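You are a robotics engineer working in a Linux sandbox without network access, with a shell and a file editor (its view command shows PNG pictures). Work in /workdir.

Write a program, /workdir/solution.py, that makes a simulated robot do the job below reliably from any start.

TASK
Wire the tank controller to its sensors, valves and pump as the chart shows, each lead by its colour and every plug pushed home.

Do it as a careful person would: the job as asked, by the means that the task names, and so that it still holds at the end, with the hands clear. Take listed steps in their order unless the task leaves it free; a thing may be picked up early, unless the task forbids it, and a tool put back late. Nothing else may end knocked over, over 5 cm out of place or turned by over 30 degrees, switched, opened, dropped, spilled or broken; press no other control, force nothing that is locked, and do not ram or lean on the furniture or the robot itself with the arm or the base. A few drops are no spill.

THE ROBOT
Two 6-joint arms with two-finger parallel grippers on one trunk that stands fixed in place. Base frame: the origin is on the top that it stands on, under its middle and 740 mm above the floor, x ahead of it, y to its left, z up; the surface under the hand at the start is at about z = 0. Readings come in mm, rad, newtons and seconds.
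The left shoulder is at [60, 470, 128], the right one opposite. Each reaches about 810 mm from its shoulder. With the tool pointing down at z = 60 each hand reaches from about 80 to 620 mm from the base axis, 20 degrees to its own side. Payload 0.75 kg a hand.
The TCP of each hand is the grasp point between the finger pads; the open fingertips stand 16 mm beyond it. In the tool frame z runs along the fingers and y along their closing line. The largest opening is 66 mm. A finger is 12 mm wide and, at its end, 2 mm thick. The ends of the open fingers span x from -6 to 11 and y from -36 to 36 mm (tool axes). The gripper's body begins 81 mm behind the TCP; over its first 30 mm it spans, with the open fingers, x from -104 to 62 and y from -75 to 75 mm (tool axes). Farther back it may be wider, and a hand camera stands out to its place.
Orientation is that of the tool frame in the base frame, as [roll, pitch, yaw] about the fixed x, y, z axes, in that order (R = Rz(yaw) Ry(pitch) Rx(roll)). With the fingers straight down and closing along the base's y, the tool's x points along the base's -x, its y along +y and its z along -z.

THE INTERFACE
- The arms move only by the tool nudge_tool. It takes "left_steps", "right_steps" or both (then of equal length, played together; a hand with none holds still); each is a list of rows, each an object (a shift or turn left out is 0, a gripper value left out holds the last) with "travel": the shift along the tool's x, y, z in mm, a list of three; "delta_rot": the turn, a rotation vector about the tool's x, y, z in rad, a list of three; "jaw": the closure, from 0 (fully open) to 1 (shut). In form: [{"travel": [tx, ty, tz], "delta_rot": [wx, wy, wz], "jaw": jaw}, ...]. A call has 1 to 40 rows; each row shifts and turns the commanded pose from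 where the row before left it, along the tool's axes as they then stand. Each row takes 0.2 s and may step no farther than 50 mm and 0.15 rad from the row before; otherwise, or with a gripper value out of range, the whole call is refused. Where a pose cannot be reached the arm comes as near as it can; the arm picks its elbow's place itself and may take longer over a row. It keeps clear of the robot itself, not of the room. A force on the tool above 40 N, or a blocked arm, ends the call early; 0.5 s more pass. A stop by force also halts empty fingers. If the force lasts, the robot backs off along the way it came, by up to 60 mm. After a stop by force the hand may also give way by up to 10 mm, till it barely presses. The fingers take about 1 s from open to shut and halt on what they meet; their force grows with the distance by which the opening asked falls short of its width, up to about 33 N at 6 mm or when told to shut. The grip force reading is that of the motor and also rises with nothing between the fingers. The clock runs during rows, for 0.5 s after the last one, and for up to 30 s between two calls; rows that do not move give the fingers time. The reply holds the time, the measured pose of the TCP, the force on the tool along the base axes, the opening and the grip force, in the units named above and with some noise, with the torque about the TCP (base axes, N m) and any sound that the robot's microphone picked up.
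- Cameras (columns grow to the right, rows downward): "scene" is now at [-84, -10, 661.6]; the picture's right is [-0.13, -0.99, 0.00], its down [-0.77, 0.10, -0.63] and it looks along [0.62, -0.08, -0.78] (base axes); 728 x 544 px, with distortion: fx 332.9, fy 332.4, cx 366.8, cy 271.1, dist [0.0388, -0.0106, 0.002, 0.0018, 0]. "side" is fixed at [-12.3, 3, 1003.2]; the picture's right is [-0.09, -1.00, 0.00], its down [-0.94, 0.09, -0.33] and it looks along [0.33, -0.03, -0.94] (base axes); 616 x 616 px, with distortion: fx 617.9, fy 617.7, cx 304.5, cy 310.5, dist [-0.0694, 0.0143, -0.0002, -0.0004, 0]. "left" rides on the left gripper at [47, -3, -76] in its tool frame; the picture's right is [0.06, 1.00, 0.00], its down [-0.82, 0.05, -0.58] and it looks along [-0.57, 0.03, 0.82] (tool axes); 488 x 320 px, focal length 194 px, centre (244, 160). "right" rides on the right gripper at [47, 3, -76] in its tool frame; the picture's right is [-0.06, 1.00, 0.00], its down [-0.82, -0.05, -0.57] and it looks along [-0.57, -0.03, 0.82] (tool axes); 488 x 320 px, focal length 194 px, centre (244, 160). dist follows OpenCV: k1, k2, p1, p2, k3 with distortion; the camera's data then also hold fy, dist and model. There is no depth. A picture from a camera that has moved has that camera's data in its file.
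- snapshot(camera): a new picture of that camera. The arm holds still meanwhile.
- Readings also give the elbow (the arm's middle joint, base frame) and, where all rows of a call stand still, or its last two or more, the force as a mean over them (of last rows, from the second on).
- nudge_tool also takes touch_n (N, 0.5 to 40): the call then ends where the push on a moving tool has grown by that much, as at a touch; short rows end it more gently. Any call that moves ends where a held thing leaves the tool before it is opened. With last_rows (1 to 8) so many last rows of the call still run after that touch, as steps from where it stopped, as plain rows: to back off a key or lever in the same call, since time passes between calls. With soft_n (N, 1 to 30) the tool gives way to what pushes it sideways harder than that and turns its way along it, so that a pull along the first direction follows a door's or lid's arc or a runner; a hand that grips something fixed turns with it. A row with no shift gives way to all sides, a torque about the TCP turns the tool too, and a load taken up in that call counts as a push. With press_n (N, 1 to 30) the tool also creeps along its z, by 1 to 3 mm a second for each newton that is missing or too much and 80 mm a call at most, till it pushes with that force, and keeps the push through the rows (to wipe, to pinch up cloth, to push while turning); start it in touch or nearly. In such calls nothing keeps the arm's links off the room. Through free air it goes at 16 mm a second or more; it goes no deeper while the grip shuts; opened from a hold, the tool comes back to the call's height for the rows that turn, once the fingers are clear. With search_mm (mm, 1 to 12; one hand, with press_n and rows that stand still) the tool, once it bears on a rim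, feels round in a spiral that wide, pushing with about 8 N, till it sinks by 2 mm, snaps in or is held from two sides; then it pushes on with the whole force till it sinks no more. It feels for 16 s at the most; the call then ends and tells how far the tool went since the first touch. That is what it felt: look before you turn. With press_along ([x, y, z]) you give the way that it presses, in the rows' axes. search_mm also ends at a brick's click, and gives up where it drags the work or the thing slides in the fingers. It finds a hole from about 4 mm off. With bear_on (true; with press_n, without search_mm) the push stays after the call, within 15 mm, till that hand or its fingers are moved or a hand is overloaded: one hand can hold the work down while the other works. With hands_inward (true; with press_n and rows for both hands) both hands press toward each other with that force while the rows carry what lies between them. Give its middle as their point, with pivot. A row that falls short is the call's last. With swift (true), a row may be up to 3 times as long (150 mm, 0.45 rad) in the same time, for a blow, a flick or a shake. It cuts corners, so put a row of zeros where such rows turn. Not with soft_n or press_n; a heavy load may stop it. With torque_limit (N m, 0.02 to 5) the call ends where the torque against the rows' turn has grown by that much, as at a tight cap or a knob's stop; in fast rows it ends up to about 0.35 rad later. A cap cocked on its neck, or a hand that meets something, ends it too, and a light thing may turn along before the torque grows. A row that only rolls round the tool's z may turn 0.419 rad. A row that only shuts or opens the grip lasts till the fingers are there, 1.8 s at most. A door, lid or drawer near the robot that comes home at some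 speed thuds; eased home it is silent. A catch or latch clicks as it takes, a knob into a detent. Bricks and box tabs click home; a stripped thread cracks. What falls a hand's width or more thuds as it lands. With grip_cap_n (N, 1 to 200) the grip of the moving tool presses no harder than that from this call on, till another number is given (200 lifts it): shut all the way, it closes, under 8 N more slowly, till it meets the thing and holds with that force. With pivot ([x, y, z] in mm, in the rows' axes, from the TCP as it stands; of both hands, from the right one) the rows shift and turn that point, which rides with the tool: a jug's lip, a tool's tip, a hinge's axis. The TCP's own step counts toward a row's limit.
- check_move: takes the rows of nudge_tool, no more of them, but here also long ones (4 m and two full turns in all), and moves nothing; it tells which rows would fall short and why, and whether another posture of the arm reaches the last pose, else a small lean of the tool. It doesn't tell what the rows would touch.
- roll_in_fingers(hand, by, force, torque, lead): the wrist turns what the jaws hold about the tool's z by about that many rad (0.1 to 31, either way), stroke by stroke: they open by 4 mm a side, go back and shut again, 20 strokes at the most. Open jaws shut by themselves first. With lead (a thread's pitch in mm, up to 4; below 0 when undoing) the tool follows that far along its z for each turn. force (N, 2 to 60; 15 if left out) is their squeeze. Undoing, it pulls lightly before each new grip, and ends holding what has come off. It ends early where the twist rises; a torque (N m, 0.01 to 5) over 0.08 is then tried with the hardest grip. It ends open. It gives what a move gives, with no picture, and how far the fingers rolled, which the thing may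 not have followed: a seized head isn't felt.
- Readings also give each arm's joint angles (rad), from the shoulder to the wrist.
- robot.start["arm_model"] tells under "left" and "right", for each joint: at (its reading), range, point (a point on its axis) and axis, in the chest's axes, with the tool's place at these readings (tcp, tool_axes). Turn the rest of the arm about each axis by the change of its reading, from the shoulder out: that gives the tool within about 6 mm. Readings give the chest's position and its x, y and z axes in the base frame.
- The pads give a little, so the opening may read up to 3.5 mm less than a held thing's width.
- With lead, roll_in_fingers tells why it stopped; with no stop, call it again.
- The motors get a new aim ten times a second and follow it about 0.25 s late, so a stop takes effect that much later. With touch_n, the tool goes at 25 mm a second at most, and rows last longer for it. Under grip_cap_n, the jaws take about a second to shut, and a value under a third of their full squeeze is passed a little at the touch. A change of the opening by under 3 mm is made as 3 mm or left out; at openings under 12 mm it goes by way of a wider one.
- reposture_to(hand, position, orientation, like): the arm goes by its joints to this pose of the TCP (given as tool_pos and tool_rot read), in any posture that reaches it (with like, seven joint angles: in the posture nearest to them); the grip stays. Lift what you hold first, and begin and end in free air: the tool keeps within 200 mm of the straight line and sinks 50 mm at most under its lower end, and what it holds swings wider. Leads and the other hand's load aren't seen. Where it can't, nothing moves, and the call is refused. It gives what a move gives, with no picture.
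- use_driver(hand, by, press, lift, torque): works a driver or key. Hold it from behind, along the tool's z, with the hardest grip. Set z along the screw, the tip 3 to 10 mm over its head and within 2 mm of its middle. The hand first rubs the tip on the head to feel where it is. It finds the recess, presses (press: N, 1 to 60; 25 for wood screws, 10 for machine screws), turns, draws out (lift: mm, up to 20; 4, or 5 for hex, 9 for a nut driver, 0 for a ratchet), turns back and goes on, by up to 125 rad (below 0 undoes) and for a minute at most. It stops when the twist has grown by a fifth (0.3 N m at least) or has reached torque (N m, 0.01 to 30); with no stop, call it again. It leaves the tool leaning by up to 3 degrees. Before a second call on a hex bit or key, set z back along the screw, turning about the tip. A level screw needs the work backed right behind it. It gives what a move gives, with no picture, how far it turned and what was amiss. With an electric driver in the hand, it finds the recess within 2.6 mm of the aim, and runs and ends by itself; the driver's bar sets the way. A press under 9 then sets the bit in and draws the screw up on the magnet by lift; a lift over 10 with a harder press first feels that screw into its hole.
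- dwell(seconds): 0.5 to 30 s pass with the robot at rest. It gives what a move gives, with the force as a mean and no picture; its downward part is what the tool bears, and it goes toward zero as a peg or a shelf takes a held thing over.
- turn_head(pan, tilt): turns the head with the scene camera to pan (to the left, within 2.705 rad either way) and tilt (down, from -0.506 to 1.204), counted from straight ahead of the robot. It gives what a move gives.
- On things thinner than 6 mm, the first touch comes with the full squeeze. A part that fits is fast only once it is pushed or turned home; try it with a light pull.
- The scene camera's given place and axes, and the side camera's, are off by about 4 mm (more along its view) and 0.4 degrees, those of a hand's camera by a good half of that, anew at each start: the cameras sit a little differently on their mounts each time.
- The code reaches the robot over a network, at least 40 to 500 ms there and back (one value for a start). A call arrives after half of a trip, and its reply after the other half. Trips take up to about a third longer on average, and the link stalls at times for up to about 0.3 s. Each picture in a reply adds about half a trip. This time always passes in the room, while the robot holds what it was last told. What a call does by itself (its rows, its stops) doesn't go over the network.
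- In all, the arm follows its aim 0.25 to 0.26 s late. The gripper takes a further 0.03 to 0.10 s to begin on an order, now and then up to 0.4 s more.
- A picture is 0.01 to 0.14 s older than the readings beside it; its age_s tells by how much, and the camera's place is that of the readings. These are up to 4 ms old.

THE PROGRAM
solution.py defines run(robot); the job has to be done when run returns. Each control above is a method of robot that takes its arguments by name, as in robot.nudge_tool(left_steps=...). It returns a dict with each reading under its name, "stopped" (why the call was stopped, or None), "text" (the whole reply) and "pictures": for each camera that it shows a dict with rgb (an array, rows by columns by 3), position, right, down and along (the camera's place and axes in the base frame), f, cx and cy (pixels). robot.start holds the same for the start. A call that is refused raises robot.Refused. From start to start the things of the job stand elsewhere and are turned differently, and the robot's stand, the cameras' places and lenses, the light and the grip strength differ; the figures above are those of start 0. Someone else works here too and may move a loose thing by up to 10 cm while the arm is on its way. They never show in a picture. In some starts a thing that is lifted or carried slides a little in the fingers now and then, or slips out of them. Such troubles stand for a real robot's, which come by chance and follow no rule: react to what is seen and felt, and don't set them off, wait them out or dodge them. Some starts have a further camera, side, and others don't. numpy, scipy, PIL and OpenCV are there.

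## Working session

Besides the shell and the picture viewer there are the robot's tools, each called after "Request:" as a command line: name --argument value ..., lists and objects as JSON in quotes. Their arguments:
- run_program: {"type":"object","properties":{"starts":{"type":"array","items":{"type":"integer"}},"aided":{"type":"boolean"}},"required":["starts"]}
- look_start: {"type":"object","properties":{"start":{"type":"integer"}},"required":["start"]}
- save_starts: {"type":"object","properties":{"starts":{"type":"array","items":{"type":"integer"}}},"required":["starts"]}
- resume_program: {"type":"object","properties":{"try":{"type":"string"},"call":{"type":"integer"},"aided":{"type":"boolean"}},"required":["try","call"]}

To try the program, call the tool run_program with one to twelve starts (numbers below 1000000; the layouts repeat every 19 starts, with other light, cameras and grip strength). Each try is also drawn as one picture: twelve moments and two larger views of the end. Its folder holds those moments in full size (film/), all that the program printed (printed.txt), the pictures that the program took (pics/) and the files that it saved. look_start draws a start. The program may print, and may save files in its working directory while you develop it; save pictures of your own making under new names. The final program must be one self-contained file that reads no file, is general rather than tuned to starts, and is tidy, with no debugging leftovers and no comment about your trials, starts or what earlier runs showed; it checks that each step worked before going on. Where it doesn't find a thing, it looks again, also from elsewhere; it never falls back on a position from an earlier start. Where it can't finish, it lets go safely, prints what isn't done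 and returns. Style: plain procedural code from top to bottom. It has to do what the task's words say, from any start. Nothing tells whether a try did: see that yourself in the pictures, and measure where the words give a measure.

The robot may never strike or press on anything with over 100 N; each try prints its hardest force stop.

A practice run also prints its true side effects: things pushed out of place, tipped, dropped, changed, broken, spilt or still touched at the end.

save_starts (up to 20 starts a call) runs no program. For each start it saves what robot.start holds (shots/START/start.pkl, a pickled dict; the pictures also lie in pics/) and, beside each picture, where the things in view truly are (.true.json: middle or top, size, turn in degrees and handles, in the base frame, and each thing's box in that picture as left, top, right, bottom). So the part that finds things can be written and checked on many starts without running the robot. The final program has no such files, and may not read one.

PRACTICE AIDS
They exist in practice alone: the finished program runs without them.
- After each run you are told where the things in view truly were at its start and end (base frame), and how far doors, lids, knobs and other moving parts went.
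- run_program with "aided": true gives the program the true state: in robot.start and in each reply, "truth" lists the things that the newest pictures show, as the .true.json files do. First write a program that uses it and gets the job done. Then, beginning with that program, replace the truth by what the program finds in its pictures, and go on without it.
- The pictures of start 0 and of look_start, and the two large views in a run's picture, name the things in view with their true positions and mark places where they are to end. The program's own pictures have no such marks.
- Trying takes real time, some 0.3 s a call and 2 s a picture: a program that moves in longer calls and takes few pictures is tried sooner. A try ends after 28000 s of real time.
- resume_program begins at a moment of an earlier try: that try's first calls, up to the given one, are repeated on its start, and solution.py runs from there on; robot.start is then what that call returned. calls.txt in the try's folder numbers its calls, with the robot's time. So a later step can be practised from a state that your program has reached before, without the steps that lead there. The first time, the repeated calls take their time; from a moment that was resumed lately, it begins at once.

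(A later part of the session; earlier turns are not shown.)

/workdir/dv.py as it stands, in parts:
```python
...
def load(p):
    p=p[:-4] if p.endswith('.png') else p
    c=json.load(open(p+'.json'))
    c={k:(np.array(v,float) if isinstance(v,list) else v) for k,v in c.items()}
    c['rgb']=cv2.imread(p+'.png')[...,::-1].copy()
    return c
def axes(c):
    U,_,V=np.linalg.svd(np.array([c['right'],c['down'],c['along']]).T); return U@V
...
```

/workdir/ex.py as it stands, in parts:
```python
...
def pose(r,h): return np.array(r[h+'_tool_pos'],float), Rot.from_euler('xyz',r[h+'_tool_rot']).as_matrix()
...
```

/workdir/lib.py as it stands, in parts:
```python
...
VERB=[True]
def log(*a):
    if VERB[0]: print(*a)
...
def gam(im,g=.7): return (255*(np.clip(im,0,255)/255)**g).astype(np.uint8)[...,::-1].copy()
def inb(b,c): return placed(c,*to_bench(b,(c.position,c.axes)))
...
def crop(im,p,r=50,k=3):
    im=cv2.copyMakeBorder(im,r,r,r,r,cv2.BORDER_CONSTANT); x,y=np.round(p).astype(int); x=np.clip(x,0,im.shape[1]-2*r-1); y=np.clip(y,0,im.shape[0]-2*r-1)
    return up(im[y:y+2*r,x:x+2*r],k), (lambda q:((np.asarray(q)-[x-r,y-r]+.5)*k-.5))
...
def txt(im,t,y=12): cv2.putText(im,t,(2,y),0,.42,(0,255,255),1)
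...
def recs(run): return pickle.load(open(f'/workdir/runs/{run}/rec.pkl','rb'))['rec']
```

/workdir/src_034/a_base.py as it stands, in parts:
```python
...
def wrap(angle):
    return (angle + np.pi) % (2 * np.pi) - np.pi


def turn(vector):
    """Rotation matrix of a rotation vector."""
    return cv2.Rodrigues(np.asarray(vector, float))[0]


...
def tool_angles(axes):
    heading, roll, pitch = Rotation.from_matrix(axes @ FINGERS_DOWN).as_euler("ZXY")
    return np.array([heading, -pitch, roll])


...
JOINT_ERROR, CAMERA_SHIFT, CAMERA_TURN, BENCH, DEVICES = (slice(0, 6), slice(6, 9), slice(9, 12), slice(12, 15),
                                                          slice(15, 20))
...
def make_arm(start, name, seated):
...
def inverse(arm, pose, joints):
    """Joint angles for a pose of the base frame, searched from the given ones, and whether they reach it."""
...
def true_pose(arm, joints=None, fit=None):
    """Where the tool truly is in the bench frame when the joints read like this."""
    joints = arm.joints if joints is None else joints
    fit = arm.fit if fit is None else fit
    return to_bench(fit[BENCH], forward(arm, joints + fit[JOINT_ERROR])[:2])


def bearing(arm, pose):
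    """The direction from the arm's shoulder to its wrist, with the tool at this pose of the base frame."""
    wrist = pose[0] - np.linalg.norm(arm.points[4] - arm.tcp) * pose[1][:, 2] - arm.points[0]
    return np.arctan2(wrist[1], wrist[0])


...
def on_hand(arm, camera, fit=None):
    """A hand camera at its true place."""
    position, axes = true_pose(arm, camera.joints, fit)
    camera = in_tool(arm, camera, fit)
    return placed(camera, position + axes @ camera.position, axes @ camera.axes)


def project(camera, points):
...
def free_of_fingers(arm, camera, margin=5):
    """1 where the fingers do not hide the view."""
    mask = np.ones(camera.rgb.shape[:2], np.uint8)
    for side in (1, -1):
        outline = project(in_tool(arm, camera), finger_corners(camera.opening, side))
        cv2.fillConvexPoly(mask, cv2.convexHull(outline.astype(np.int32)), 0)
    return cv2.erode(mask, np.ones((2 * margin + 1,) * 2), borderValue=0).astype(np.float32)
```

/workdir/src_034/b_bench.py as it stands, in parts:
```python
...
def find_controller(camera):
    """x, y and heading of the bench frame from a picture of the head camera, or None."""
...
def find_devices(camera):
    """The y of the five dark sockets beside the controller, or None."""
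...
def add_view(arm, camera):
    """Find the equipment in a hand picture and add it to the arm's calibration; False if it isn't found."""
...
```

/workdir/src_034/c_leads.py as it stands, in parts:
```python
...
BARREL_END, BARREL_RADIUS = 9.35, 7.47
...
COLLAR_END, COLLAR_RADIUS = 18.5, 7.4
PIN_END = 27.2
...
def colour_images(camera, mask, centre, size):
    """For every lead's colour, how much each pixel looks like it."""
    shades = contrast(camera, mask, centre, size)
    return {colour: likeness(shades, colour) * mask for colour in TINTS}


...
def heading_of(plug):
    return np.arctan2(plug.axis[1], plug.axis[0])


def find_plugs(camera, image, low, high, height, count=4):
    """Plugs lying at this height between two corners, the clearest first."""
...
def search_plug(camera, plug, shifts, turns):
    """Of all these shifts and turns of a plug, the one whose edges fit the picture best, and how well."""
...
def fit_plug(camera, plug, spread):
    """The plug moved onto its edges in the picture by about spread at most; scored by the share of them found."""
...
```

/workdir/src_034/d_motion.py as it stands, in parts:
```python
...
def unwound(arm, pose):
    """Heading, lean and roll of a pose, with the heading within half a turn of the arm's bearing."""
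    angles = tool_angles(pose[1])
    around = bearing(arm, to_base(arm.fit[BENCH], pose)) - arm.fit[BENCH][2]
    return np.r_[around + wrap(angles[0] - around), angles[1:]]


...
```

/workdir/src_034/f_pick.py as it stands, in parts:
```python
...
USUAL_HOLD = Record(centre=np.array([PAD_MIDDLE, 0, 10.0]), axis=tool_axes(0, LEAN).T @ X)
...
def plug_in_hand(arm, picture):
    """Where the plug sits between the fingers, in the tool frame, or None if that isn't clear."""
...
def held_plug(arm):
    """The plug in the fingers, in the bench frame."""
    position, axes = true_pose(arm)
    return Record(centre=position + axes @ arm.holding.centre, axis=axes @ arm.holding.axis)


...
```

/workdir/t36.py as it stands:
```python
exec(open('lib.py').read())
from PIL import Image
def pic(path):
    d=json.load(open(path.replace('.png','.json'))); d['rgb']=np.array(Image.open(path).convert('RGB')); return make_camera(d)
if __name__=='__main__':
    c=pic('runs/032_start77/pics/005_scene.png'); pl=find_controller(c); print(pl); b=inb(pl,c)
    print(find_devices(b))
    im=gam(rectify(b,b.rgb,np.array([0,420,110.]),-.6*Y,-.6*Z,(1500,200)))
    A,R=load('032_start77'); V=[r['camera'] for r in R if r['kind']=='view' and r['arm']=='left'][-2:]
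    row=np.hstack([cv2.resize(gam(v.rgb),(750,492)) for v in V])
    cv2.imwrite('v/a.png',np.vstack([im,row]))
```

View /workdir/v/a.png

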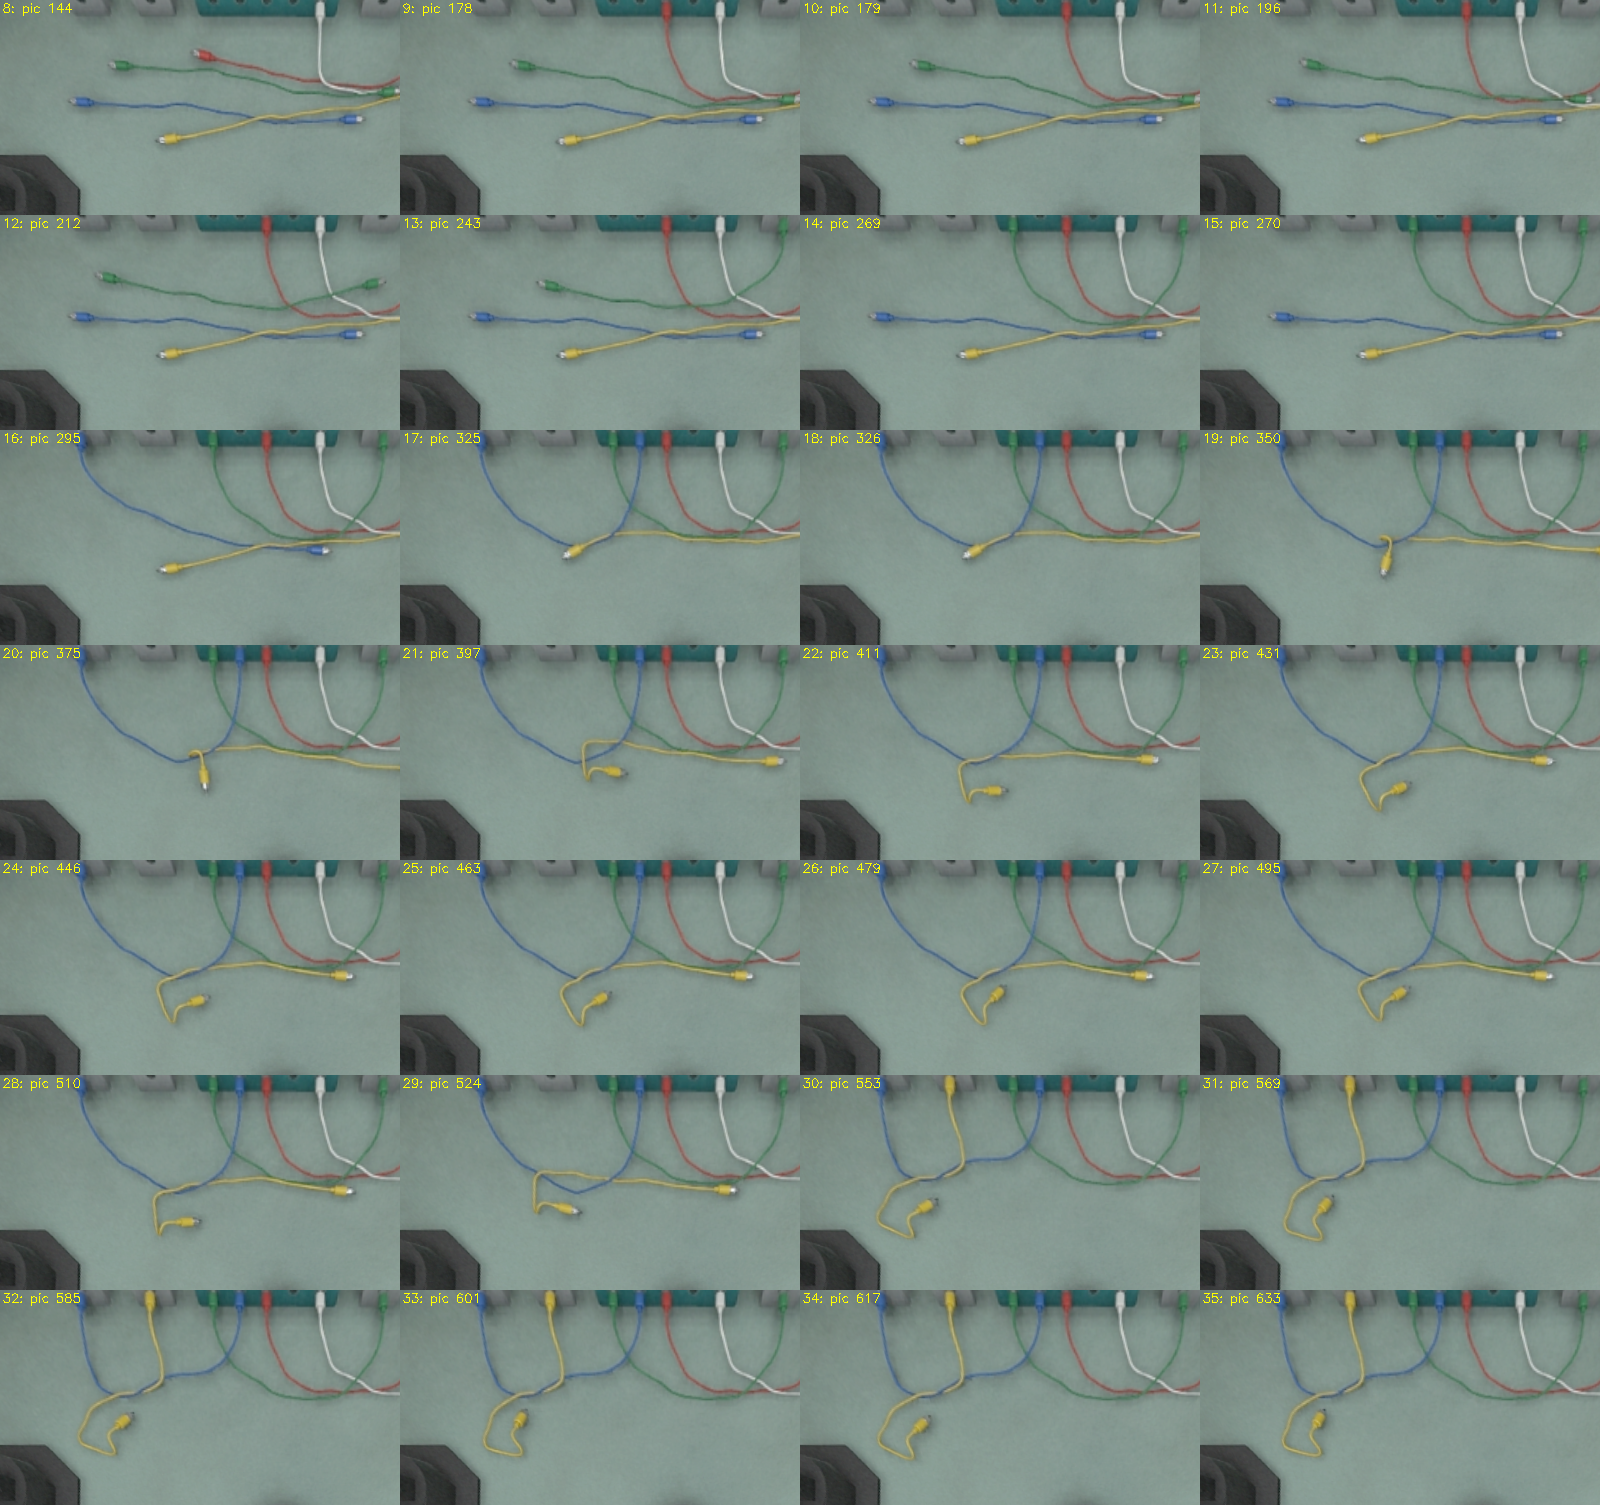

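```bash
cd /workdir && python3 - <<'E'
exec(open('t36.py').read().split("if __name__")[0])
run='034_start94'
F=sorted(glob.glob(f'runs/{run}/pics/*.png'),key=lambda f:int(os.path.basename(f).split('_')[0]))
N=lambda f:int(os.path.basename(f).split('_')[0])
print([os.path.basename(f)[:-4] for f in F if 326<=N(f)<=640])
E
sed -n '320,400p' runs/034_start94/calls.txt | awk '{printf "%s:%s:%s ", $1,$2,substr($4,1,4)}'
```

```text
['326_scene', '328_left', '330_left', '336_left', '338_left', '340_left', '350_scene', '353_left', '355_left', '360_left', '362_left', '364_left', '366_left', '375_scene', '377_left', '379_left', '385_left', '388_left', '397_scene', '399_left', '411_scene', '413_left', '415_left', '420_left', '423_left', '431_scene', '433_left', '435_left', '446_scene', '448_left', '450_left', '456_left', '463_scene', '465_left', '467_left', '472_left', '479_scene', '481_left', '483_left', '488_left', '495_scene', '497_left', '499_left', '504_left', '510_scene', '512_left', '524_scene', '526_left', '528_left', '533_left', '536_left', '553_scene', '555_left', '557_left', '562_left', '569_scene', '571_left', '573_left', '578_left', '585_scene', '587_left', '589_left', '594_left', '601_scene', '603_left', '605_left', '610_left', '617_scene', '619_left', '621_left', '626_left', '633_scene', '635_left', '637_left']
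320:545.3:nudg 321:545.5:snap 322:547.4:nudg 323:547.6:snap 324:549.1:nudg 325:549.4:snap 326:550.7:nudg 327:551.0:snap 328:552.9:nudg 329:554.7:nudg 330:556.1:nudg 331:557.5:nudg 332:566.3:nudg 333:568.5:nudg 334:569.6:repo 335:569.9:snap 336:578.5:nudg 337:578.7:snap 338:580.6:nudg 339:580.8:snap 340:582.6:nudg 341:583.5:nudg 342:585.1:nudg 343:586.5:nudg 344:587.6:nudg 345:587.9:snap 346:597.0:nudg 347:598.6:nudg 348:598.9:snap 349:608.1:nudg 350:609.9:nudg 351:611.2:nudg 352:612.6:nudg 353:621.4:nudg 354:622.4:nudg 355:623.5:repo 356:623.7:snap 357:628.9:nudg 358:629.1:snap 359:630.9:nudg 360:632.5:nudg 361:634.0:nudg 362:635.3:nudg 363:636.7:nudg 364:638.0:nudg 365:639.5:nudg 366:640.8:nudg 367:642.2:nudg 368:646.2:nudg 369:647.3:repo 370:647.6:snap 371:652.8:nudg 372:653.0:snap 373:655.4:nudg 374:655.6:snap 375:657.6:nudg 376:659.2:nudg 377:660.6:nudg 378:661.7:nudg 379:662.0:snap 380:667.1:nudg 381:668.7:nudg 382:668.9:snap 383:672.8:nudg 384:674.7:nudg 385:676.0:nudg 386:677.4:nudg 387:682.0:nudg 388:683.1:repo 389:683.4:snap 390:687.5:nudg 391:687.8:snap 392:690.1:nudg 393:690.4:snap 394:692.5:nudg 395:694.1:nudg 396:695.7:nudg 397:696.9:nudg 398:698.3:nudg 399:700.0:nudg 400:701.4:nudg 
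```

```bash
cd /workdir && cat > t43.py <<'E'
exec(open('t36.py').read().split("if __name__")[0])
run=sys.argv[1]; T=[]
for n in eval(sys.argv[2]):
    f=glob.glob(f'runs/{run}/pics/{n:03d}_*.png')[0]; im=gam(pic(f).rgb)[:, 44:444].copy(); txt(im,str(n)); T.append(im)
while len(T)%4: T.append(0*T[0])
cv2.imwrite('v/a.png',np.vstack([np.hstack(T[k:k+4]) for k in range(0,len(T),4)]))
E
python3 t43.py 034_start94 "[328,330,336,340,353,355,360,366,377,379,385,388,555,557,562,578]"
```

```text
(no output)
```

View /workdir/v/a.png

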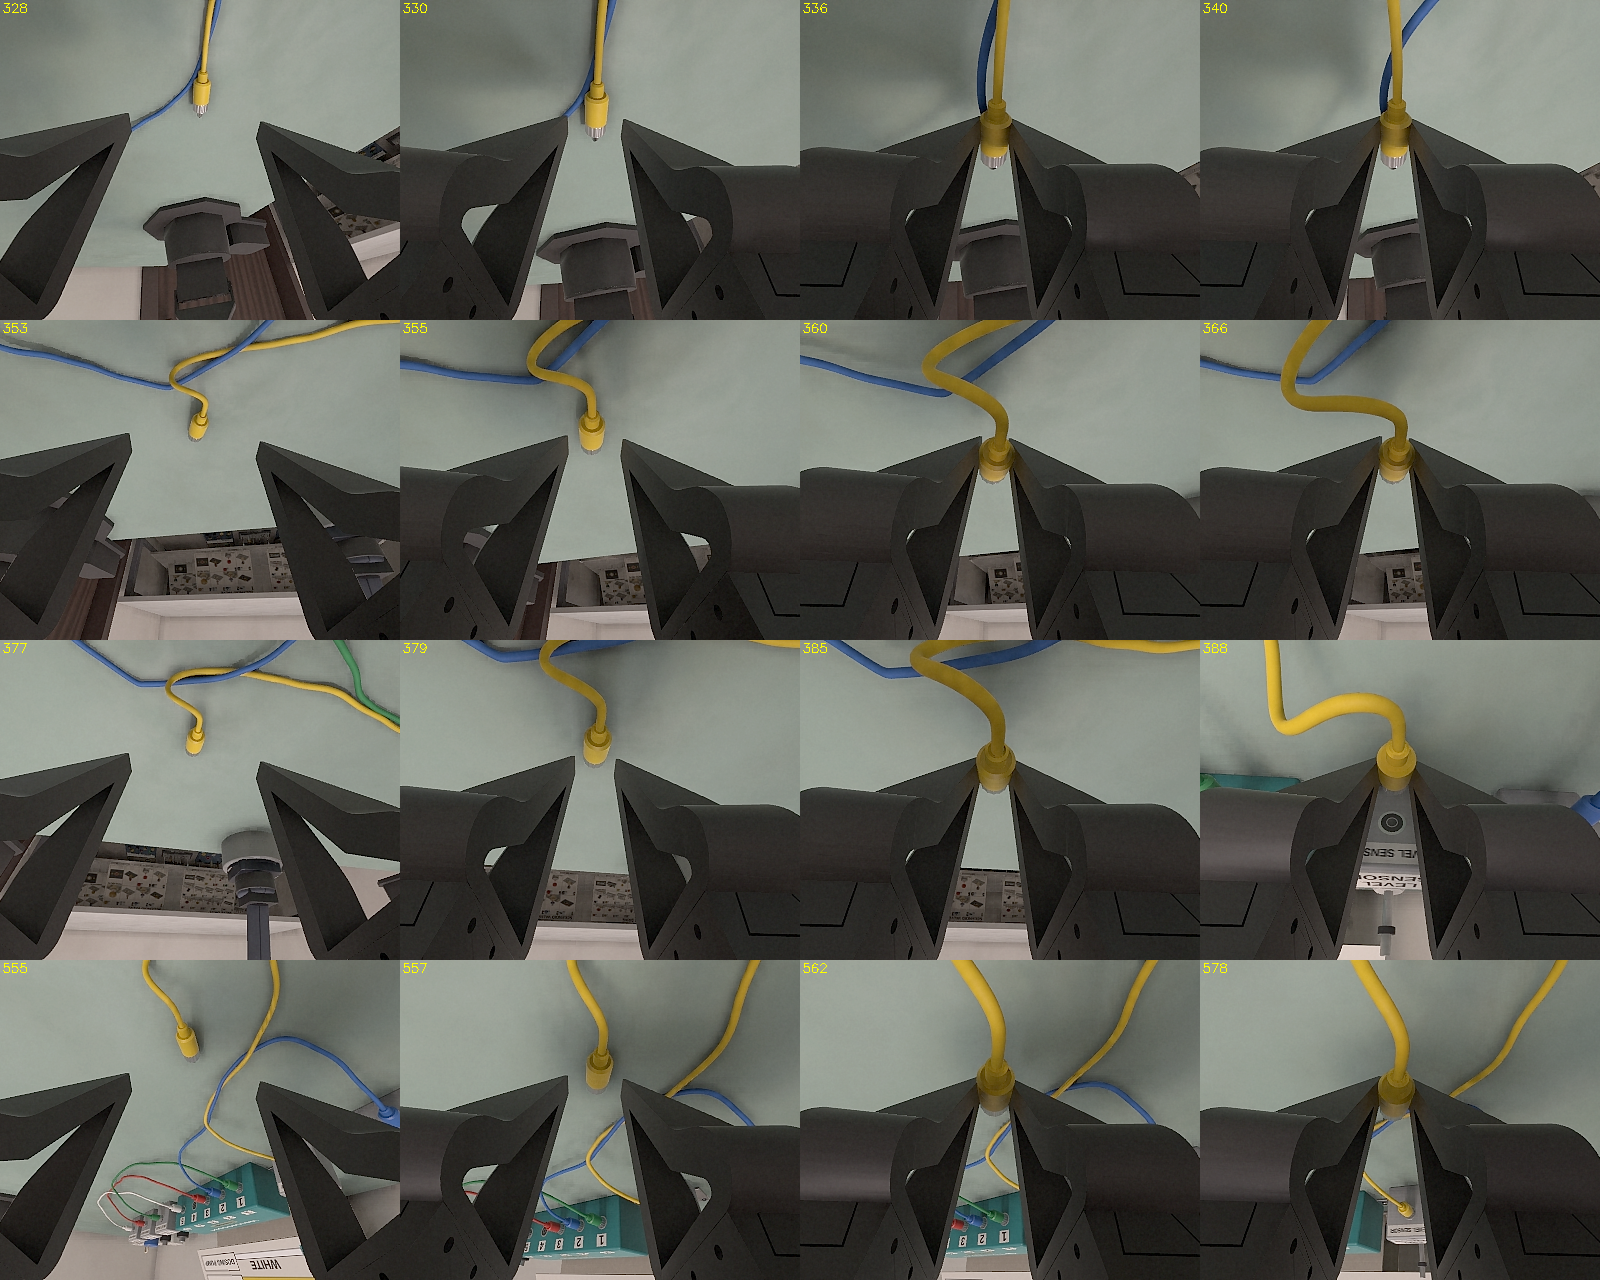

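Request:
save_starts --starts '[94,86]'

```text
shots/94: start.pkl, pics/000_scene.true.json, pics/000_right.true.json, pics/000_left.true.json, pics/000_side.true.json
shots/86: start.pkl, pics/000_scene.true.json, pics/000_right.true.json, pics/000_left.true.json, pics/000_side.true.json
```

```bash
cd /workdir && cat mkexp.sh; cat exp.txt; cat summ2.py; cat runs/034_start94/pics/557_left.json; ls runs/034_start94/pics | head -50 | tr '\n' ' '; ls runs/032_start84 runs/032_start84/pics | head -12; df -h /workdir | tail -1
```

```text
#!/bin/bash
# usage: mkexp.sh RUNDIR T
cd /workdir && python3 build.py 2000 $1 $2 "experiment(job)" && cat exp.txt >> solution.py
def experiment(job):
    robot=job.robot; arm=job.arms[1]
    note_readings(arm,robot.dwell(seconds=.5))
    arm.command=forward(arm,arm.joints+sag_of(arm,arm.joints))[:2]
    arm.holding=Record(centre=np.array([2.9,1,12.5]),axis=tool_axes(0,0.253).T@X)
    place=socket_place(arm,4)+[-0.1,0.6,-0.1]
    relax(job,arm); log('depth',pin_depth(arm,place))
    if comes_out(job,arm,place):
        move(job,arm,pin_pose(arm.holding,place,0.0,-24),step=10)
        insert(job,arm,'white',4)
    park(job,arm); log(job.seated)
# only the eventful lines of summ.py
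import subprocess,sys,re
out=subprocess.run(['python3','summ.py']+sys.argv[1:],capture_output=True,text=True).stdout
for l in out.splitlines():
    if l.startswith('==') or re.search(r'TROUBLE|MISS|LAY|FREE|STOPf|thud|DROP|TRACE|reach',l) or (' che ' in l and len(l)>14):
        l=re.sub(r' h\d+/\.\d+| s\d e\(.*?\)|the | plug','',l); print(l[:260])
{"position": [138.6, 316.4, 110.8], "right": [0.6097, 0.7916, -0.0395], "down": [0.4938, -0.3405, 0.8001], "along": [0.6199, -0.5074, -0.5986], "f": 193.5, "cx": 244.0, "cy": 160.0, "age_s": 0.101}000_left.json 000_left.png 000_right.json 000_right.png 000_scene.json 000_scene.png 000_side.json 000_side.png 005_scene.json 005_scene.png 008_left.json 008_left.png 011_left.json 011_left.png 013_left.json 013_left.png 016_left.json 016_left.png 018_left.json 018_left.png 021_left.json 021_left.png 023_left.json 023_left.png 029_right.json 029_right.png 031_right.json 031_right.png 034_right.json 034_right.png 037_right.json 037_right.png 039_right.json 039_right.png 042_right.json 042_right.png 044_right.json 044_right.png 047_right.json 047_right.png 050_scene.json 050_scene.png 051_scene.json 051_scene.png 052_scene.json 052_scene.png 055_right.json 055_right.png 057_right.json 057_right.png runs/032_start84:
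calls.txt
film
film.png
log.txt
pics
printed.txt
rec.pkl
solution.py

runs/032_start84/pics:
000_left.json
/dev/vda        252G  5.4G   76G   7% /
```

```bash
cd /workdir && cat > replay.py <<'E'
# rebuild the calibration of a run of the final build from its pictures
exec(open('/workdir/t36.py').read().split("if __name__")[0])
def files(run): return sorted(glob.glob(f'runs/{run}/pics/*.png'),key=lambda f:int(os.path.basename(f).split('_')[0]))
def hand(arm,f,opening=66.):
    c=pic(f); axes=c.axes@arm.mount[1].T; pose=(c.position-axes@arm.mount[0],axes); around=bearing(arm,pose)
    near=np.array([around*arm.axes[0,2],0.1,1.7,0,1.3,wrap(tool_angles(pose[1])[0]-around)*np.sign(arm.axes[5,2])])
    c.joints,ok=inverse(arm,pose,near); assert ok; c.opening=opening; return c
def rebuild(run):
    S=pickle.load(open('shots/%s/start.pkl'%run.split('start')[1],'rb')); A={h:make_arm(S,h,{}) for h in('left','right')}
    F=[f for f in files(run) if '/000_' not in f]; c=pic(F[0]); pl=find_controller(c); dev=find_devices(inb(pl,c))
    for a in A.values(): a.fit[BENCH],a.fit[DEVICES]=pl,dev; a.first_fit=a.fit.copy()
    for f in F[1:]:
        h=f[:-4].split('_')[-1]
        if h=='scene': break
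        add_view(A[h],hand(A[h],f))
    return S,A,pl
if __name__=='__main__':
    run=sys.argv[1]; S,A,pl=rebuild(run)
    R=[dict(kind='fit',t=0,arm=h,fit=a.fit) for h,a in A.items()]+[dict(kind='scene',t=t,seated=s,bench=pl) for t,s in eval(sys.argv[2])]
    pickle.dump(dict(rec=R,start=S),open(f'runs/{run}/rec.pkl','wb')); print([a.fit for a in A.values()])
E
python3 replay.py 034_start94 "[(0,{0:'green',7:'green',1:'blue',5:'blue',2:'red',8:'red',4:'white',9:'white'}),(840,{0:'green',7:'green',1:'blue',5:'blue',2:'red',8:'red',4:'white',9:'white',6:'yellow'})]"; awk '$4=="snapshot" && p=="reposture_to"{printf "%s:%s ",$1,$2} {p=$4}' runs/034_start94/calls.txt | head -c 700
```

```text
view left 358 0.94 [ 0.18 -0.17  0.11  0.    0.    0.  ]
view left 230 1.0 [ 0.01 -0.    0.01  0.    0.    0.  ]
view left 261 1.0 [-0. -0. -0.  0. -0.  0.]
view left 163 1.0 [ 0.02 -0.    0.01  0.    0.    0.  ]
view left 224 1.0 [-0.  0. -0. -0. -0. -0.]
view left 215 1.0 [-0.08 -0.11  0.01  0.   -0.    0.  ]
view left 104 1.0 [-0.02  0.01 -0.02 -0.   -0.   -0.  ]
view right 404 1.0 [ 0.2  -0.11  0.02  0.    0.    0.  ]
view right 212 0.97 [-0.03  0.   -0.03 -0.   -0.   -0.  ]
view right 260 0.99 [-0.02 -0.01 -0.02  0.   -0.    0.  ]
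view right 155 1.0 [-0.1  -0.09 -0.03  0.   -0.    0.  ]
view right 213 0.96 [-0.01  0.   -0.01 -0.   -0.   -0.  ]
view right 245 0.99 [ 0.32 -0.41 -0.13  0.    0.    0.  ]
view right 156 1.0 [-0.04  0.01 -0.03 -0.   -0.   -0.  ]
view right 108 1.0 [-0.07  0.03 -0.03 -0.   -0.   -0.  ]
[array([   0.  ,   -0.  ,    0.  ,    0.01,    0.06,   -0.01,   -0.01,    3.39,   -0.27,   -0.  ,   -0.01,   -0.  ,  405.72,   27.48,   -0.01,  320.16,  200.19, -199.  , -297.  , -397.  ]), array([   0.05,    0.  ,    0.  ,   -0.1 ,   -0.03,    0.  ,    0.44,    1.52,   -1.42,   -0.  ,   -0.01,   -0.  ,  415.51,   33.89,    0.02,  313.  ,  200.28, -200.12, -300.2 , -400.18])]
39:69.8 67:115.1 93:156.9 118:197.6 149:242.5 165:275.1 180:302.1 209:350.7 233:389.9 258:428.9 287:473.9 311:526.2 335:569.9 356:623.7 370:647.6 389:683.4 404:708.2 421:735.9 437:762.2 453:787.6 468:810.3 482:835.3 510:881.8 526:907.1 542:931.9 558:956.7 574:981.6 590:1006.5 606:1031.1 625:1065.4 641:1089.7 657:1114.3 673:1139.0 689:1164.2 705:1189.5 722:1215.6 738:1240.3 754:1266.7 771:1293.0 788:1319.3 827:1383.1 844:1408.5 861:1434.1 877:1459.0 894:1484.5 910:1509.2 926:1533.8 942:1558.8 958:1583.6 974:1608.6 990:1632.9 1006:1657.0 1022:1682.3 1038:1707.2 1055:1733.7 1071:1758.1 1087:1782.5 1103:1807.8 1154:1890.6 1171:1916.5 1187:1941.3 1203:1966.5 1219:1992.0 1235:2016.9 1251:2041.2 12
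```

```bash
cd /workdir && cat > t44.py <<'E'
exec(open('replay.py').read().split("if __name__=='__main__':\n    run")[0])
VERB[0]=False
run='034_start94'; A,R=load(run); a=A['left']; a.fit=[r for r in R if r.get('arm')=='left'][0]['fit']
def P(n): return f'runs/{run}/pics/{n:03d}_left.png'
for far,near,up_ in [(328,330,336),(353,355,360),(377,379,385),(413,415,420),(448,450,456),(465,467,472),(555,557,562),(571,573,578),(587,589,594),(603,605,610)]:
    p=hand(a,P(up_),13.6); a.joints=p.joints; a.holding=USUAL_HOLD
    h=plug_in_hand(a,p)
    if h is not None: a.holding=h
    hp=held_plug(a); pos,ax=true_pose(a)
    print(up_,'in hand',None if h is None else (h.centre,round(np.degrees(np.arcsin(h.axis[2])),1),round(h.score,2)),'tool lean %.1f'%np.degrees(tool_angles(ax)[1]),'pitch %.1f'%np.degrees(np.arcsin(hp.axis[2])))
    guess=Record(centre=hp.centre+40*ax[:,2],axis=hp.axis); print('   implied',guess.centre)
    for n,op in((far,66),(near,28)):
        p=hand(a,P(n),op); cam=on_hand(a,p); im=colour_images(cam,free_of_fingers(a,p,1),guess.centre,70)
        f=find_plugs(cam,im['yellow'],guess.centre[:2]-30,guess.centre[:2]+30,7.47)
        row=[]
        for pitch in np.radians([-36,-28,-20,-12,0,10,20]):
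            z=max(BARREL_RADIUS,-COLLAR_END*np.sin(pitch)+COLLAR_RADIUS*np.cos(pitch),-PIN_END*np.sin(pitch)+1.5)
            s=cam.position-f[0].centre; g=Record(centre=f[0].centre+s/s[2]*(z-7.47),axis=turn(Z*heading_of(f[0]))@turn(-Y*pitch)@X)
            q=search_plug(cam,g,np.mgrid[-6:6.1:0.5,-6:6.1:0.5,0:1].reshape(3,-1).T,np.radians(np.arange(-20,21,2))[:,None]*Z)
            ft=fit_plug(cam,q,np.array([3,3,.7,.02,.02,.2]))
            row.append('%.2f/%.2f'%(q.score,ft.score))
        print('   ',n,'rough %.2f'%f[0].score,row)
E
python3 t44.py
```

```text
336 in hand (array([ 0.39,  0.23, 12.8 ]), np.float64(14.6), np.float64(0.76)) tool lean 15.0 pitch 0.4
   implied [-195.95  168.42    6.99]
    328 rough 1.00 ['0.53/0.62', '0.55/0.71', '0.47/0.57', '0.43/0.81', '0.57/0.85', '0.53/0.78', '0.49/0.78']
    330 rough 1.00 ['0.47/0.56', '0.60/0.49', '0.53/0.69', '0.47/0.62', '0.66/0.90', '0.57/0.69', '0.55/0.71']
360 in hand (array([2.04, 0.57, 3.03]), np.float64(41.8), np.float64(0.85)) tool lean 14.8 pitch -27.0
   implied [-219.86  143.09   15.43]
    353 rough 0.92 ['0.73/0.66', '0.69/0.54', '0.71/0.72', '0.58/0.59', '0.45/0.53', '0.33/0.54', '0.35/0.36']
    355 rough 0.94 ['0.73/0.65', '0.78/0.81', '0.69/0.51', '0.57/0.65', '0.43/0.51', '0.32/0.51', '0.35/0.28']
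385 in hand None tool lean 14.7 pitch -0.2
   implied [-226.08  108.46    8.52]
    377 rough 0.90 ['0.78/0.78', '0.73/0.66', '0.64/0.44', '0.54/0.51', '0.43/0.47', '0.32/0.53', '0.33/0.45']
    379 rough 0.91 ['0.74/0.68', '0.75/0.87', '0.59/0.63', '0.55/0.53', '0.40/0.44', '0.29/0.37', '0.33/0.43']
420 in hand None tool lean 14.6 pitch -0.3
   implied [-239.08  123.84    7.36]
    413 rough 0.98 ['0.71/0.75', '0.69/0.68', '0.57/0.62', '0.50/0.50', '0.42/0.57', '0.35/0.52', '0.30/0.52']
    415 rough 0.92 ['0.78/0.68', '0.73/0.84', '0.60/0.63', '0.50/0.54', '0.38/0.40', '0.31/0.47', '0.28/0.34']
456 in hand (array([6.48, 0.15, 5.11]), np.float64(40.2), np.float64(0.79)) tool lean 15.1 pitch -25.1
   implied [-231.76  125.4    14.85]
    448 rough 0.99 ['0.63/0.62', '0.61/0.78', '0.65/0.71', '0.56/0.68', '0.44/0.72', '0.34/0.50', '0.32/0.47']
    450 rough 0.98 ['0.70/0.68', '0.77/0.88', '0.71/0.69', '0.59/0.65', '0.47/0.53', '0.35/0.54', '0.34/0.50']
472 in hand (array([7.9 , 0.11, 2.13]), np.float64(40.7), np.float64(0.81)) tool lean 15.1 pitch -25.6
   implied [-226.87  116.91   13.24]
    465 rough 0.98 ['0.63/0.69', '0.66/0.88', '0.67/0.75', '0.55/0.63', '0.43/0.43', '0.36/0.43', '0.34/0.47']
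    467 rough 0.97 ['0.69/0.74', '0.71/0.78', '0.62/0.62', '0.57/0.62', '0.43/0.43', '0.35/0.44', '0.32/0.43']
562 in hand (array([8.96, 0.13, 1.66]), np.float64(39.3), np.float64(0.85)) tool lean 14.9 pitch -24.4
   implied [-218.48  257.22   14.02]
    555 rough 0.98 ['0.62/0.65', '0.65/0.82', '0.67/0.66', '0.62/0.72', '0.47/0.68', '0.37/0.59', '0.33/0.45']
    557 rough 0.99 ['0.73/0.71', '0.75/0.81', '0.69/0.85', '0.59/0.57', '0.44/0.47', '0.32/0.44', '0.31/0.40']
578 in hand (array([5.16, 0.37, 2.23]), np.float64(40.0), np.float64(0.78)) tool lean 14.6 pitch -25.5
   implied [-217.7   252.96   14.66]
    571 rough 0.99 ['0.65/0.66', '0.70/0.85', '0.68/0.63', '0.57/0.74', '0.41/0.66', '0.36/0.50', '0.32/0.48']
    573 rough 0.96 ['0.69/0.65', '0.78/0.84', '0.67/0.87', '0.54/0.57', '0.39/0.40', '0.34/0.46', '0.30/0.45']
594 in hand (array([12.81,  0.1 ,  0.76]), np.float64(39.7), np.float64(0.87)) tool lean 15.0 pitch -24.7
   implied [-218.99  258.13   14.72]
    587 rough 0.98 ['0.64/0.62', '0.70/0.84', '0.71/0.69', '0.57/0.59', '0.45/0.69', '0.34/0.47', '0.33/0.48']
    589 rough 0.97 ['0.70/0.65', '0.72/0.76', '0.61/0.59', '0.52/0.59', '0.41/0.44', '0.34/0.46', '0.30/0.55']
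610 in hand (array([6.8 , 0.13, 2.25]), np.float64(40.5), np.float64(0.82)) tool lean 15.0 pitch -25.5
   implied [-213.43  262.21   12.34]
    603 rough 0.98 ['0.66/0.65', '0.68/0.78', '0.69/0.63', '0.60/0.69', '0.44/0.72', '0.34/0.59', '0.30/0.41']
    605 rough 0.97 ['0.69/0.60', '0.71/0.74', '0.65/0.60', '0.56/0.57', '0.43/0.41', '0.33/0.46', '0.34/0.36']
```

```bash
cd /workdir && cat > t45.py <<'E'
exec(open('replay.py').read().split("if __name__=='__main__':\n    run")[0])
VERB[0]=False
run='034_start94'; A,R=load(run); a=A['left']; a.fit=[r for r in R if r.get('arm')=='left'][0]['fit']
for n in (336,340,353,355,366):
    p=hand(a,f'runs/{run}/pics/{n:03d}_left.png'); a.joints=p.joints; pose=true_pose(a)
    print(n,pose[0],'unwound heading %.0f'%np.degrees(unwound(a,pose)[0]),'wrist %.2f'%p.joints[5],a.limits[5])
E
python3 t45.py
cat > t46.py <<'E'
exec(open('lib.py').read())
VERB[0]=False
out=[]
for run in sys.argv[2:]:
    R=recs(run)
    for k,r in enumerate(R):
        if r['kind']!='plug' or not r['found']: continue
        cam=r['camera']; e=r['expected']; plug=min(r['found'],key=lambda o:np.linalg.norm(o.centre-e.centre)-100*o.score)
        shifts=np.mgrid[-6:6.1:0.5,-6:6.1:0.5,0:1].reshape(3,-1).T; turns=np.radians(np.arange(-12,13,2))[:,None]*Z
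        lv=max(search_plug(cam,g,shifts,turns).score for g in (e,plug) if np.linalg.norm(g.centre-plug.centre)<16)
        sc=[]
        for pitch in (-.3,-.45,-.6):
            z=BARREL_RADIUS-16*np.sin(pitch); s=cam.position-plug.centre
            g=Record(centre=plug.centre+s/s[2]*(z-plug.centre[2]),axis=turn(Z*heading_of(plug))@turn(-Y*pitch)@X)
            sc.append(search_plug(cam,g,shifts,turns).score)
        out.append((run,r['t'],r['colour'],np.linalg.norm(cam.position-plug.centre),lv,*sc))
pickle.dump(out,open(sys.argv[1],'wb'))
E
(python3 t46.py o0.pkl $(cd runs; ls -d 032_start7[45689] 032_start8*) &
python3 t46.py o1.pkl $(cd runs; ls -d 025_start*) ; wait)
python3 - <<'E'
import pickle,numpy as np
O=pickle.load(open('/workdir/o0.pkl','rb'))+pickle.load(open('/workdir/o1.pkl','rb'))
d=np.array([max(o[5:])-o[4] for o in O]); print(len(O),np.percentile(d,[1,10,50,90,99,100]).round(2))
for i in np.argsort(-d)[:16]: print(O[i][:3],np.round(O[i][3:],2))
E
```

```text
336 [-182.69  160.57   57.49] unwound heading 119 wrist 2.99 [-3.05  3.05]
340 [-152.65  145.67   66.93] unwound heading 119 wrist 2.96 [-3.05  3.05]
353 [-180.54  135.24  104.75] unwound heading -195 wrist -2.46 [-3.05  3.05]
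355 [-214.04  137.44   50.95] unwound heading -204 wrist -2.56 [-3.05  3.05]
366 [-212.93  115.15   61.61] unwound heading -201 wrist -2.48 [-3.05  3.05]
594 [-0.2  -0.12 -0.04  0.04  0.13  0.23]
('025_start56', 409.2, 'green') [132.96   0.48   0.66   0.71   0.62]
('025_start56', 406.4, 'green') [187.2    0.41   0.6    0.58   0.56]
('032_start78', 240.3, 'green') [132.31   0.39   0.54   0.53   0.58]
('032_start84', 226.7, 'red') [181.24   0.31   0.41   0.49   0.48]
('032_start85', 219.9, 'yellow') [190.5    0.46   0.54   0.57   0.63]
('032_start78', 238.6, 'green') [180.99   0.39   0.48   0.53   0.53]
('025_start55', 214.2, 'red') [182.36   0.4    0.44   0.49   0.54]
('032_start80', 353.8, 'yellow') [178.89   0.45   0.46   0.52   0.58]
('032_start74', 250.6, 'red') [181.22   0.44   0.48   0.51   0.55]
('032_start85', 136.3, 'yellow') [186.22   0.52   0.51   0.55   0.63]
('032_start82', 262.2, 'white') [131.3    0.55   0.61   0.65   0.54]
('032_start83', 229.6, 'green') [183.64   0.33   0.38   0.41   0.43]
('025_start55', 372.0, 'yellow') [183.7    0.48   0.46   0.53   0.59]
('032_start78', 402.1, 'green') [130.95   0.47   0.51   0.45   0.58]
('032_start74', 382.8, 'yellow') [180.9    0.5    0.48   0.53   0.6 ]
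('025_start47', 154.6, 'yellow') [177.64   0.48   0.48   0.51   0.58]
```

```bash
cd /workdir && cat > t47.py <<'E'
exec(open('lib.py').read())
O=pickle.load(open('/workdir/o0.pkl','rb'))+pickle.load(open('/workdir/o1.pkl','rb'))
d=np.array([max(o[5:])-o[4] for o in O]); T=[]
for i in np.argsort(-d)[:18]:
    o=O[i]; r=[r for r in recs(o[0]) if r['kind']=='plug' and r['t']==o[1]][0]
    L=[l for l in open(f'runs/{o[0]}/log.txt') if 'in hand' in l and float(l.split()[0])>o[1]][0]
    print(o[:3],np.round(o[3:],2),L[:90].strip())
    im,_=crop(gam(r['camera'].rgb),project(r['camera'],r['found'][0].centre),40,3); txt(im,'%s %d +%.2f'%(o[0][-2:],o[1],d[i])); T.append(im)
cv2.imwrite('v/a.png',np.vstack([np.hstack(T[k:k+6]) for k in range(0,18,6)]))
E
python3 t47.py
```

```text
('025_start56', 409.2, 'green') [132.96   0.48   0.66   0.71   0.62] 416.5   in hand [-0.9  0.6  9.7] lean 20.4 yaw -1.6 score 0.28 0.49 tip [-26.4  -0.1  19.
('025_start56', 406.4, 'green') [187.2    0.41   0.6    0.58   0.56] 416.5   in hand [-0.9  0.6  9.7] lean 20.4 yaw -1.6 score 0.28 0.49 tip [-26.4  -0.1  19.
('032_start78', 240.3, 'green') [132.31   0.39   0.54   0.53   0.58] 249.9   in hand [ 6.5  0.5 15.8] lean 21.0 yaw -0.5 score 0.40 0.54 tip [-18.9   0.3  25.
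('032_start84', 226.7, 'red') [181.24   0.31   0.41   0.49   0.48] 254.1   in hand [ 1.7  0.6 10.8] lean 14.1 yaw -0.3 score 0.62 0.90 tip [-24.7   0.5  17.
('032_start85', 219.9, 'yellow') [190.5    0.46   0.54   0.57   0.63] 226.4   in hand [-1.7  0.9  6.8] lean 17.0 yaw 1.5 score 0.47 0.72 tip [-27.7   1.6  14.7
('032_start78', 238.6, 'green') [180.99   0.39   0.48   0.53   0.53] 249.9   in hand [ 6.5  0.5 15.8] lean 21.0 yaw -0.5 score 0.40 0.54 tip [-18.9   0.3  25.
('025_start55', 214.2, 'red') [182.36   0.4    0.44   0.49   0.54] 221.0   in hand [ 1.  -0.3 14.5] lean 16.0 yaw 0.2 score 0.54 0.74 tip [-25.1  -0.2  21.9
('032_start80', 353.8, 'yellow') [178.89   0.45   0.46   0.52   0.58] 361.2   in hand [ 0.7  1.6 13.3] lean 14.0 yaw -0.3 score 0.56 0.82 tip [-25.7   1.5  19.
('032_start74', 250.6, 'red') [181.22   0.44   0.48   0.51   0.55] 259.2   in hand [-0.5 -0.6 15.9] lean 14.4 yaw 0.6 score 0.58 0.76 tip [-26.9  -0.4  22.7
('032_start85', 136.3, 'yellow') [186.22   0.52   0.51   0.55   0.63] 142.9   in hand [ 1.2  1.1 12.4] lean 15.2 yaw 0.8 score 0.53 0.79 tip [-25.    1.4  19.5
('032_start82', 262.2, 'white') [131.3    0.55   0.61   0.65   0.54] 293.2   in hand [3.3 0.1 9.6] lean 14.7 yaw 0.3 score 0.27 0.54 tip [-23.    0.3  16.5]
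('032_start83', 229.6, 'green') [183.64   0.33   0.38   0.41   0.43] 261.2   in hand [ 1.5 -0.5  9.9] lean 14.7 yaw 0.4 score 0.52 0.82 tip [-24.8  -0.3  16.8
('025_start55', 372.0, 'yellow') [183.7    0.48   0.46   0.53   0.59] 378.6   in hand [-1.  -0.3 14.3] lean 15.1 yaw 0.0 score 0.57 0.82 tip [-27.2  -0.2  21.4
('032_start78', 402.1, 'green') [130.95   0.47   0.51   0.45   0.58] 411.8   in hand [ 1.2  1.4 17.2] lean 26.5 yaw -1.5 score 0.34 0.49 tip [-23.1   0.7  29.
('032_start74', 382.8, 'yellow') [180.9    0.5    0.48   0.53   0.6 ] 391.2   in hand [-1.4 -0.7 13.8] lean 14.1 yaw -0.1 score 0.58 0.75 tip [-27.8  -0.7  20.
('025_start47', 154.6, 'yellow') [177.64   0.48   0.48   0.51   0.58] 164.5   in hand [ 0.8 -0.5 12.5] lean 14.1 yaw -0.1 score 0.60 0.85 tip [-25.6  -0.5  19.
('025_start61', 297.3, 'yellow') [178.41   0.45   0.46   0.51   0.54] 304.2   in hand [-0.5  0.6 14. ] lean 14.4 yaw -0.2 score 0.62 0.76 tip [-26.9   0.5  20.
('025_start53', 313.5, 'yellow') [182.35   0.49   0.48   0.52   0.58] 321.3   in hand [ 2.2  0.8 10.1] lean 15.0 yaw -0.2 score 0.69 0.82 tip [-24.    0.7  17.
```

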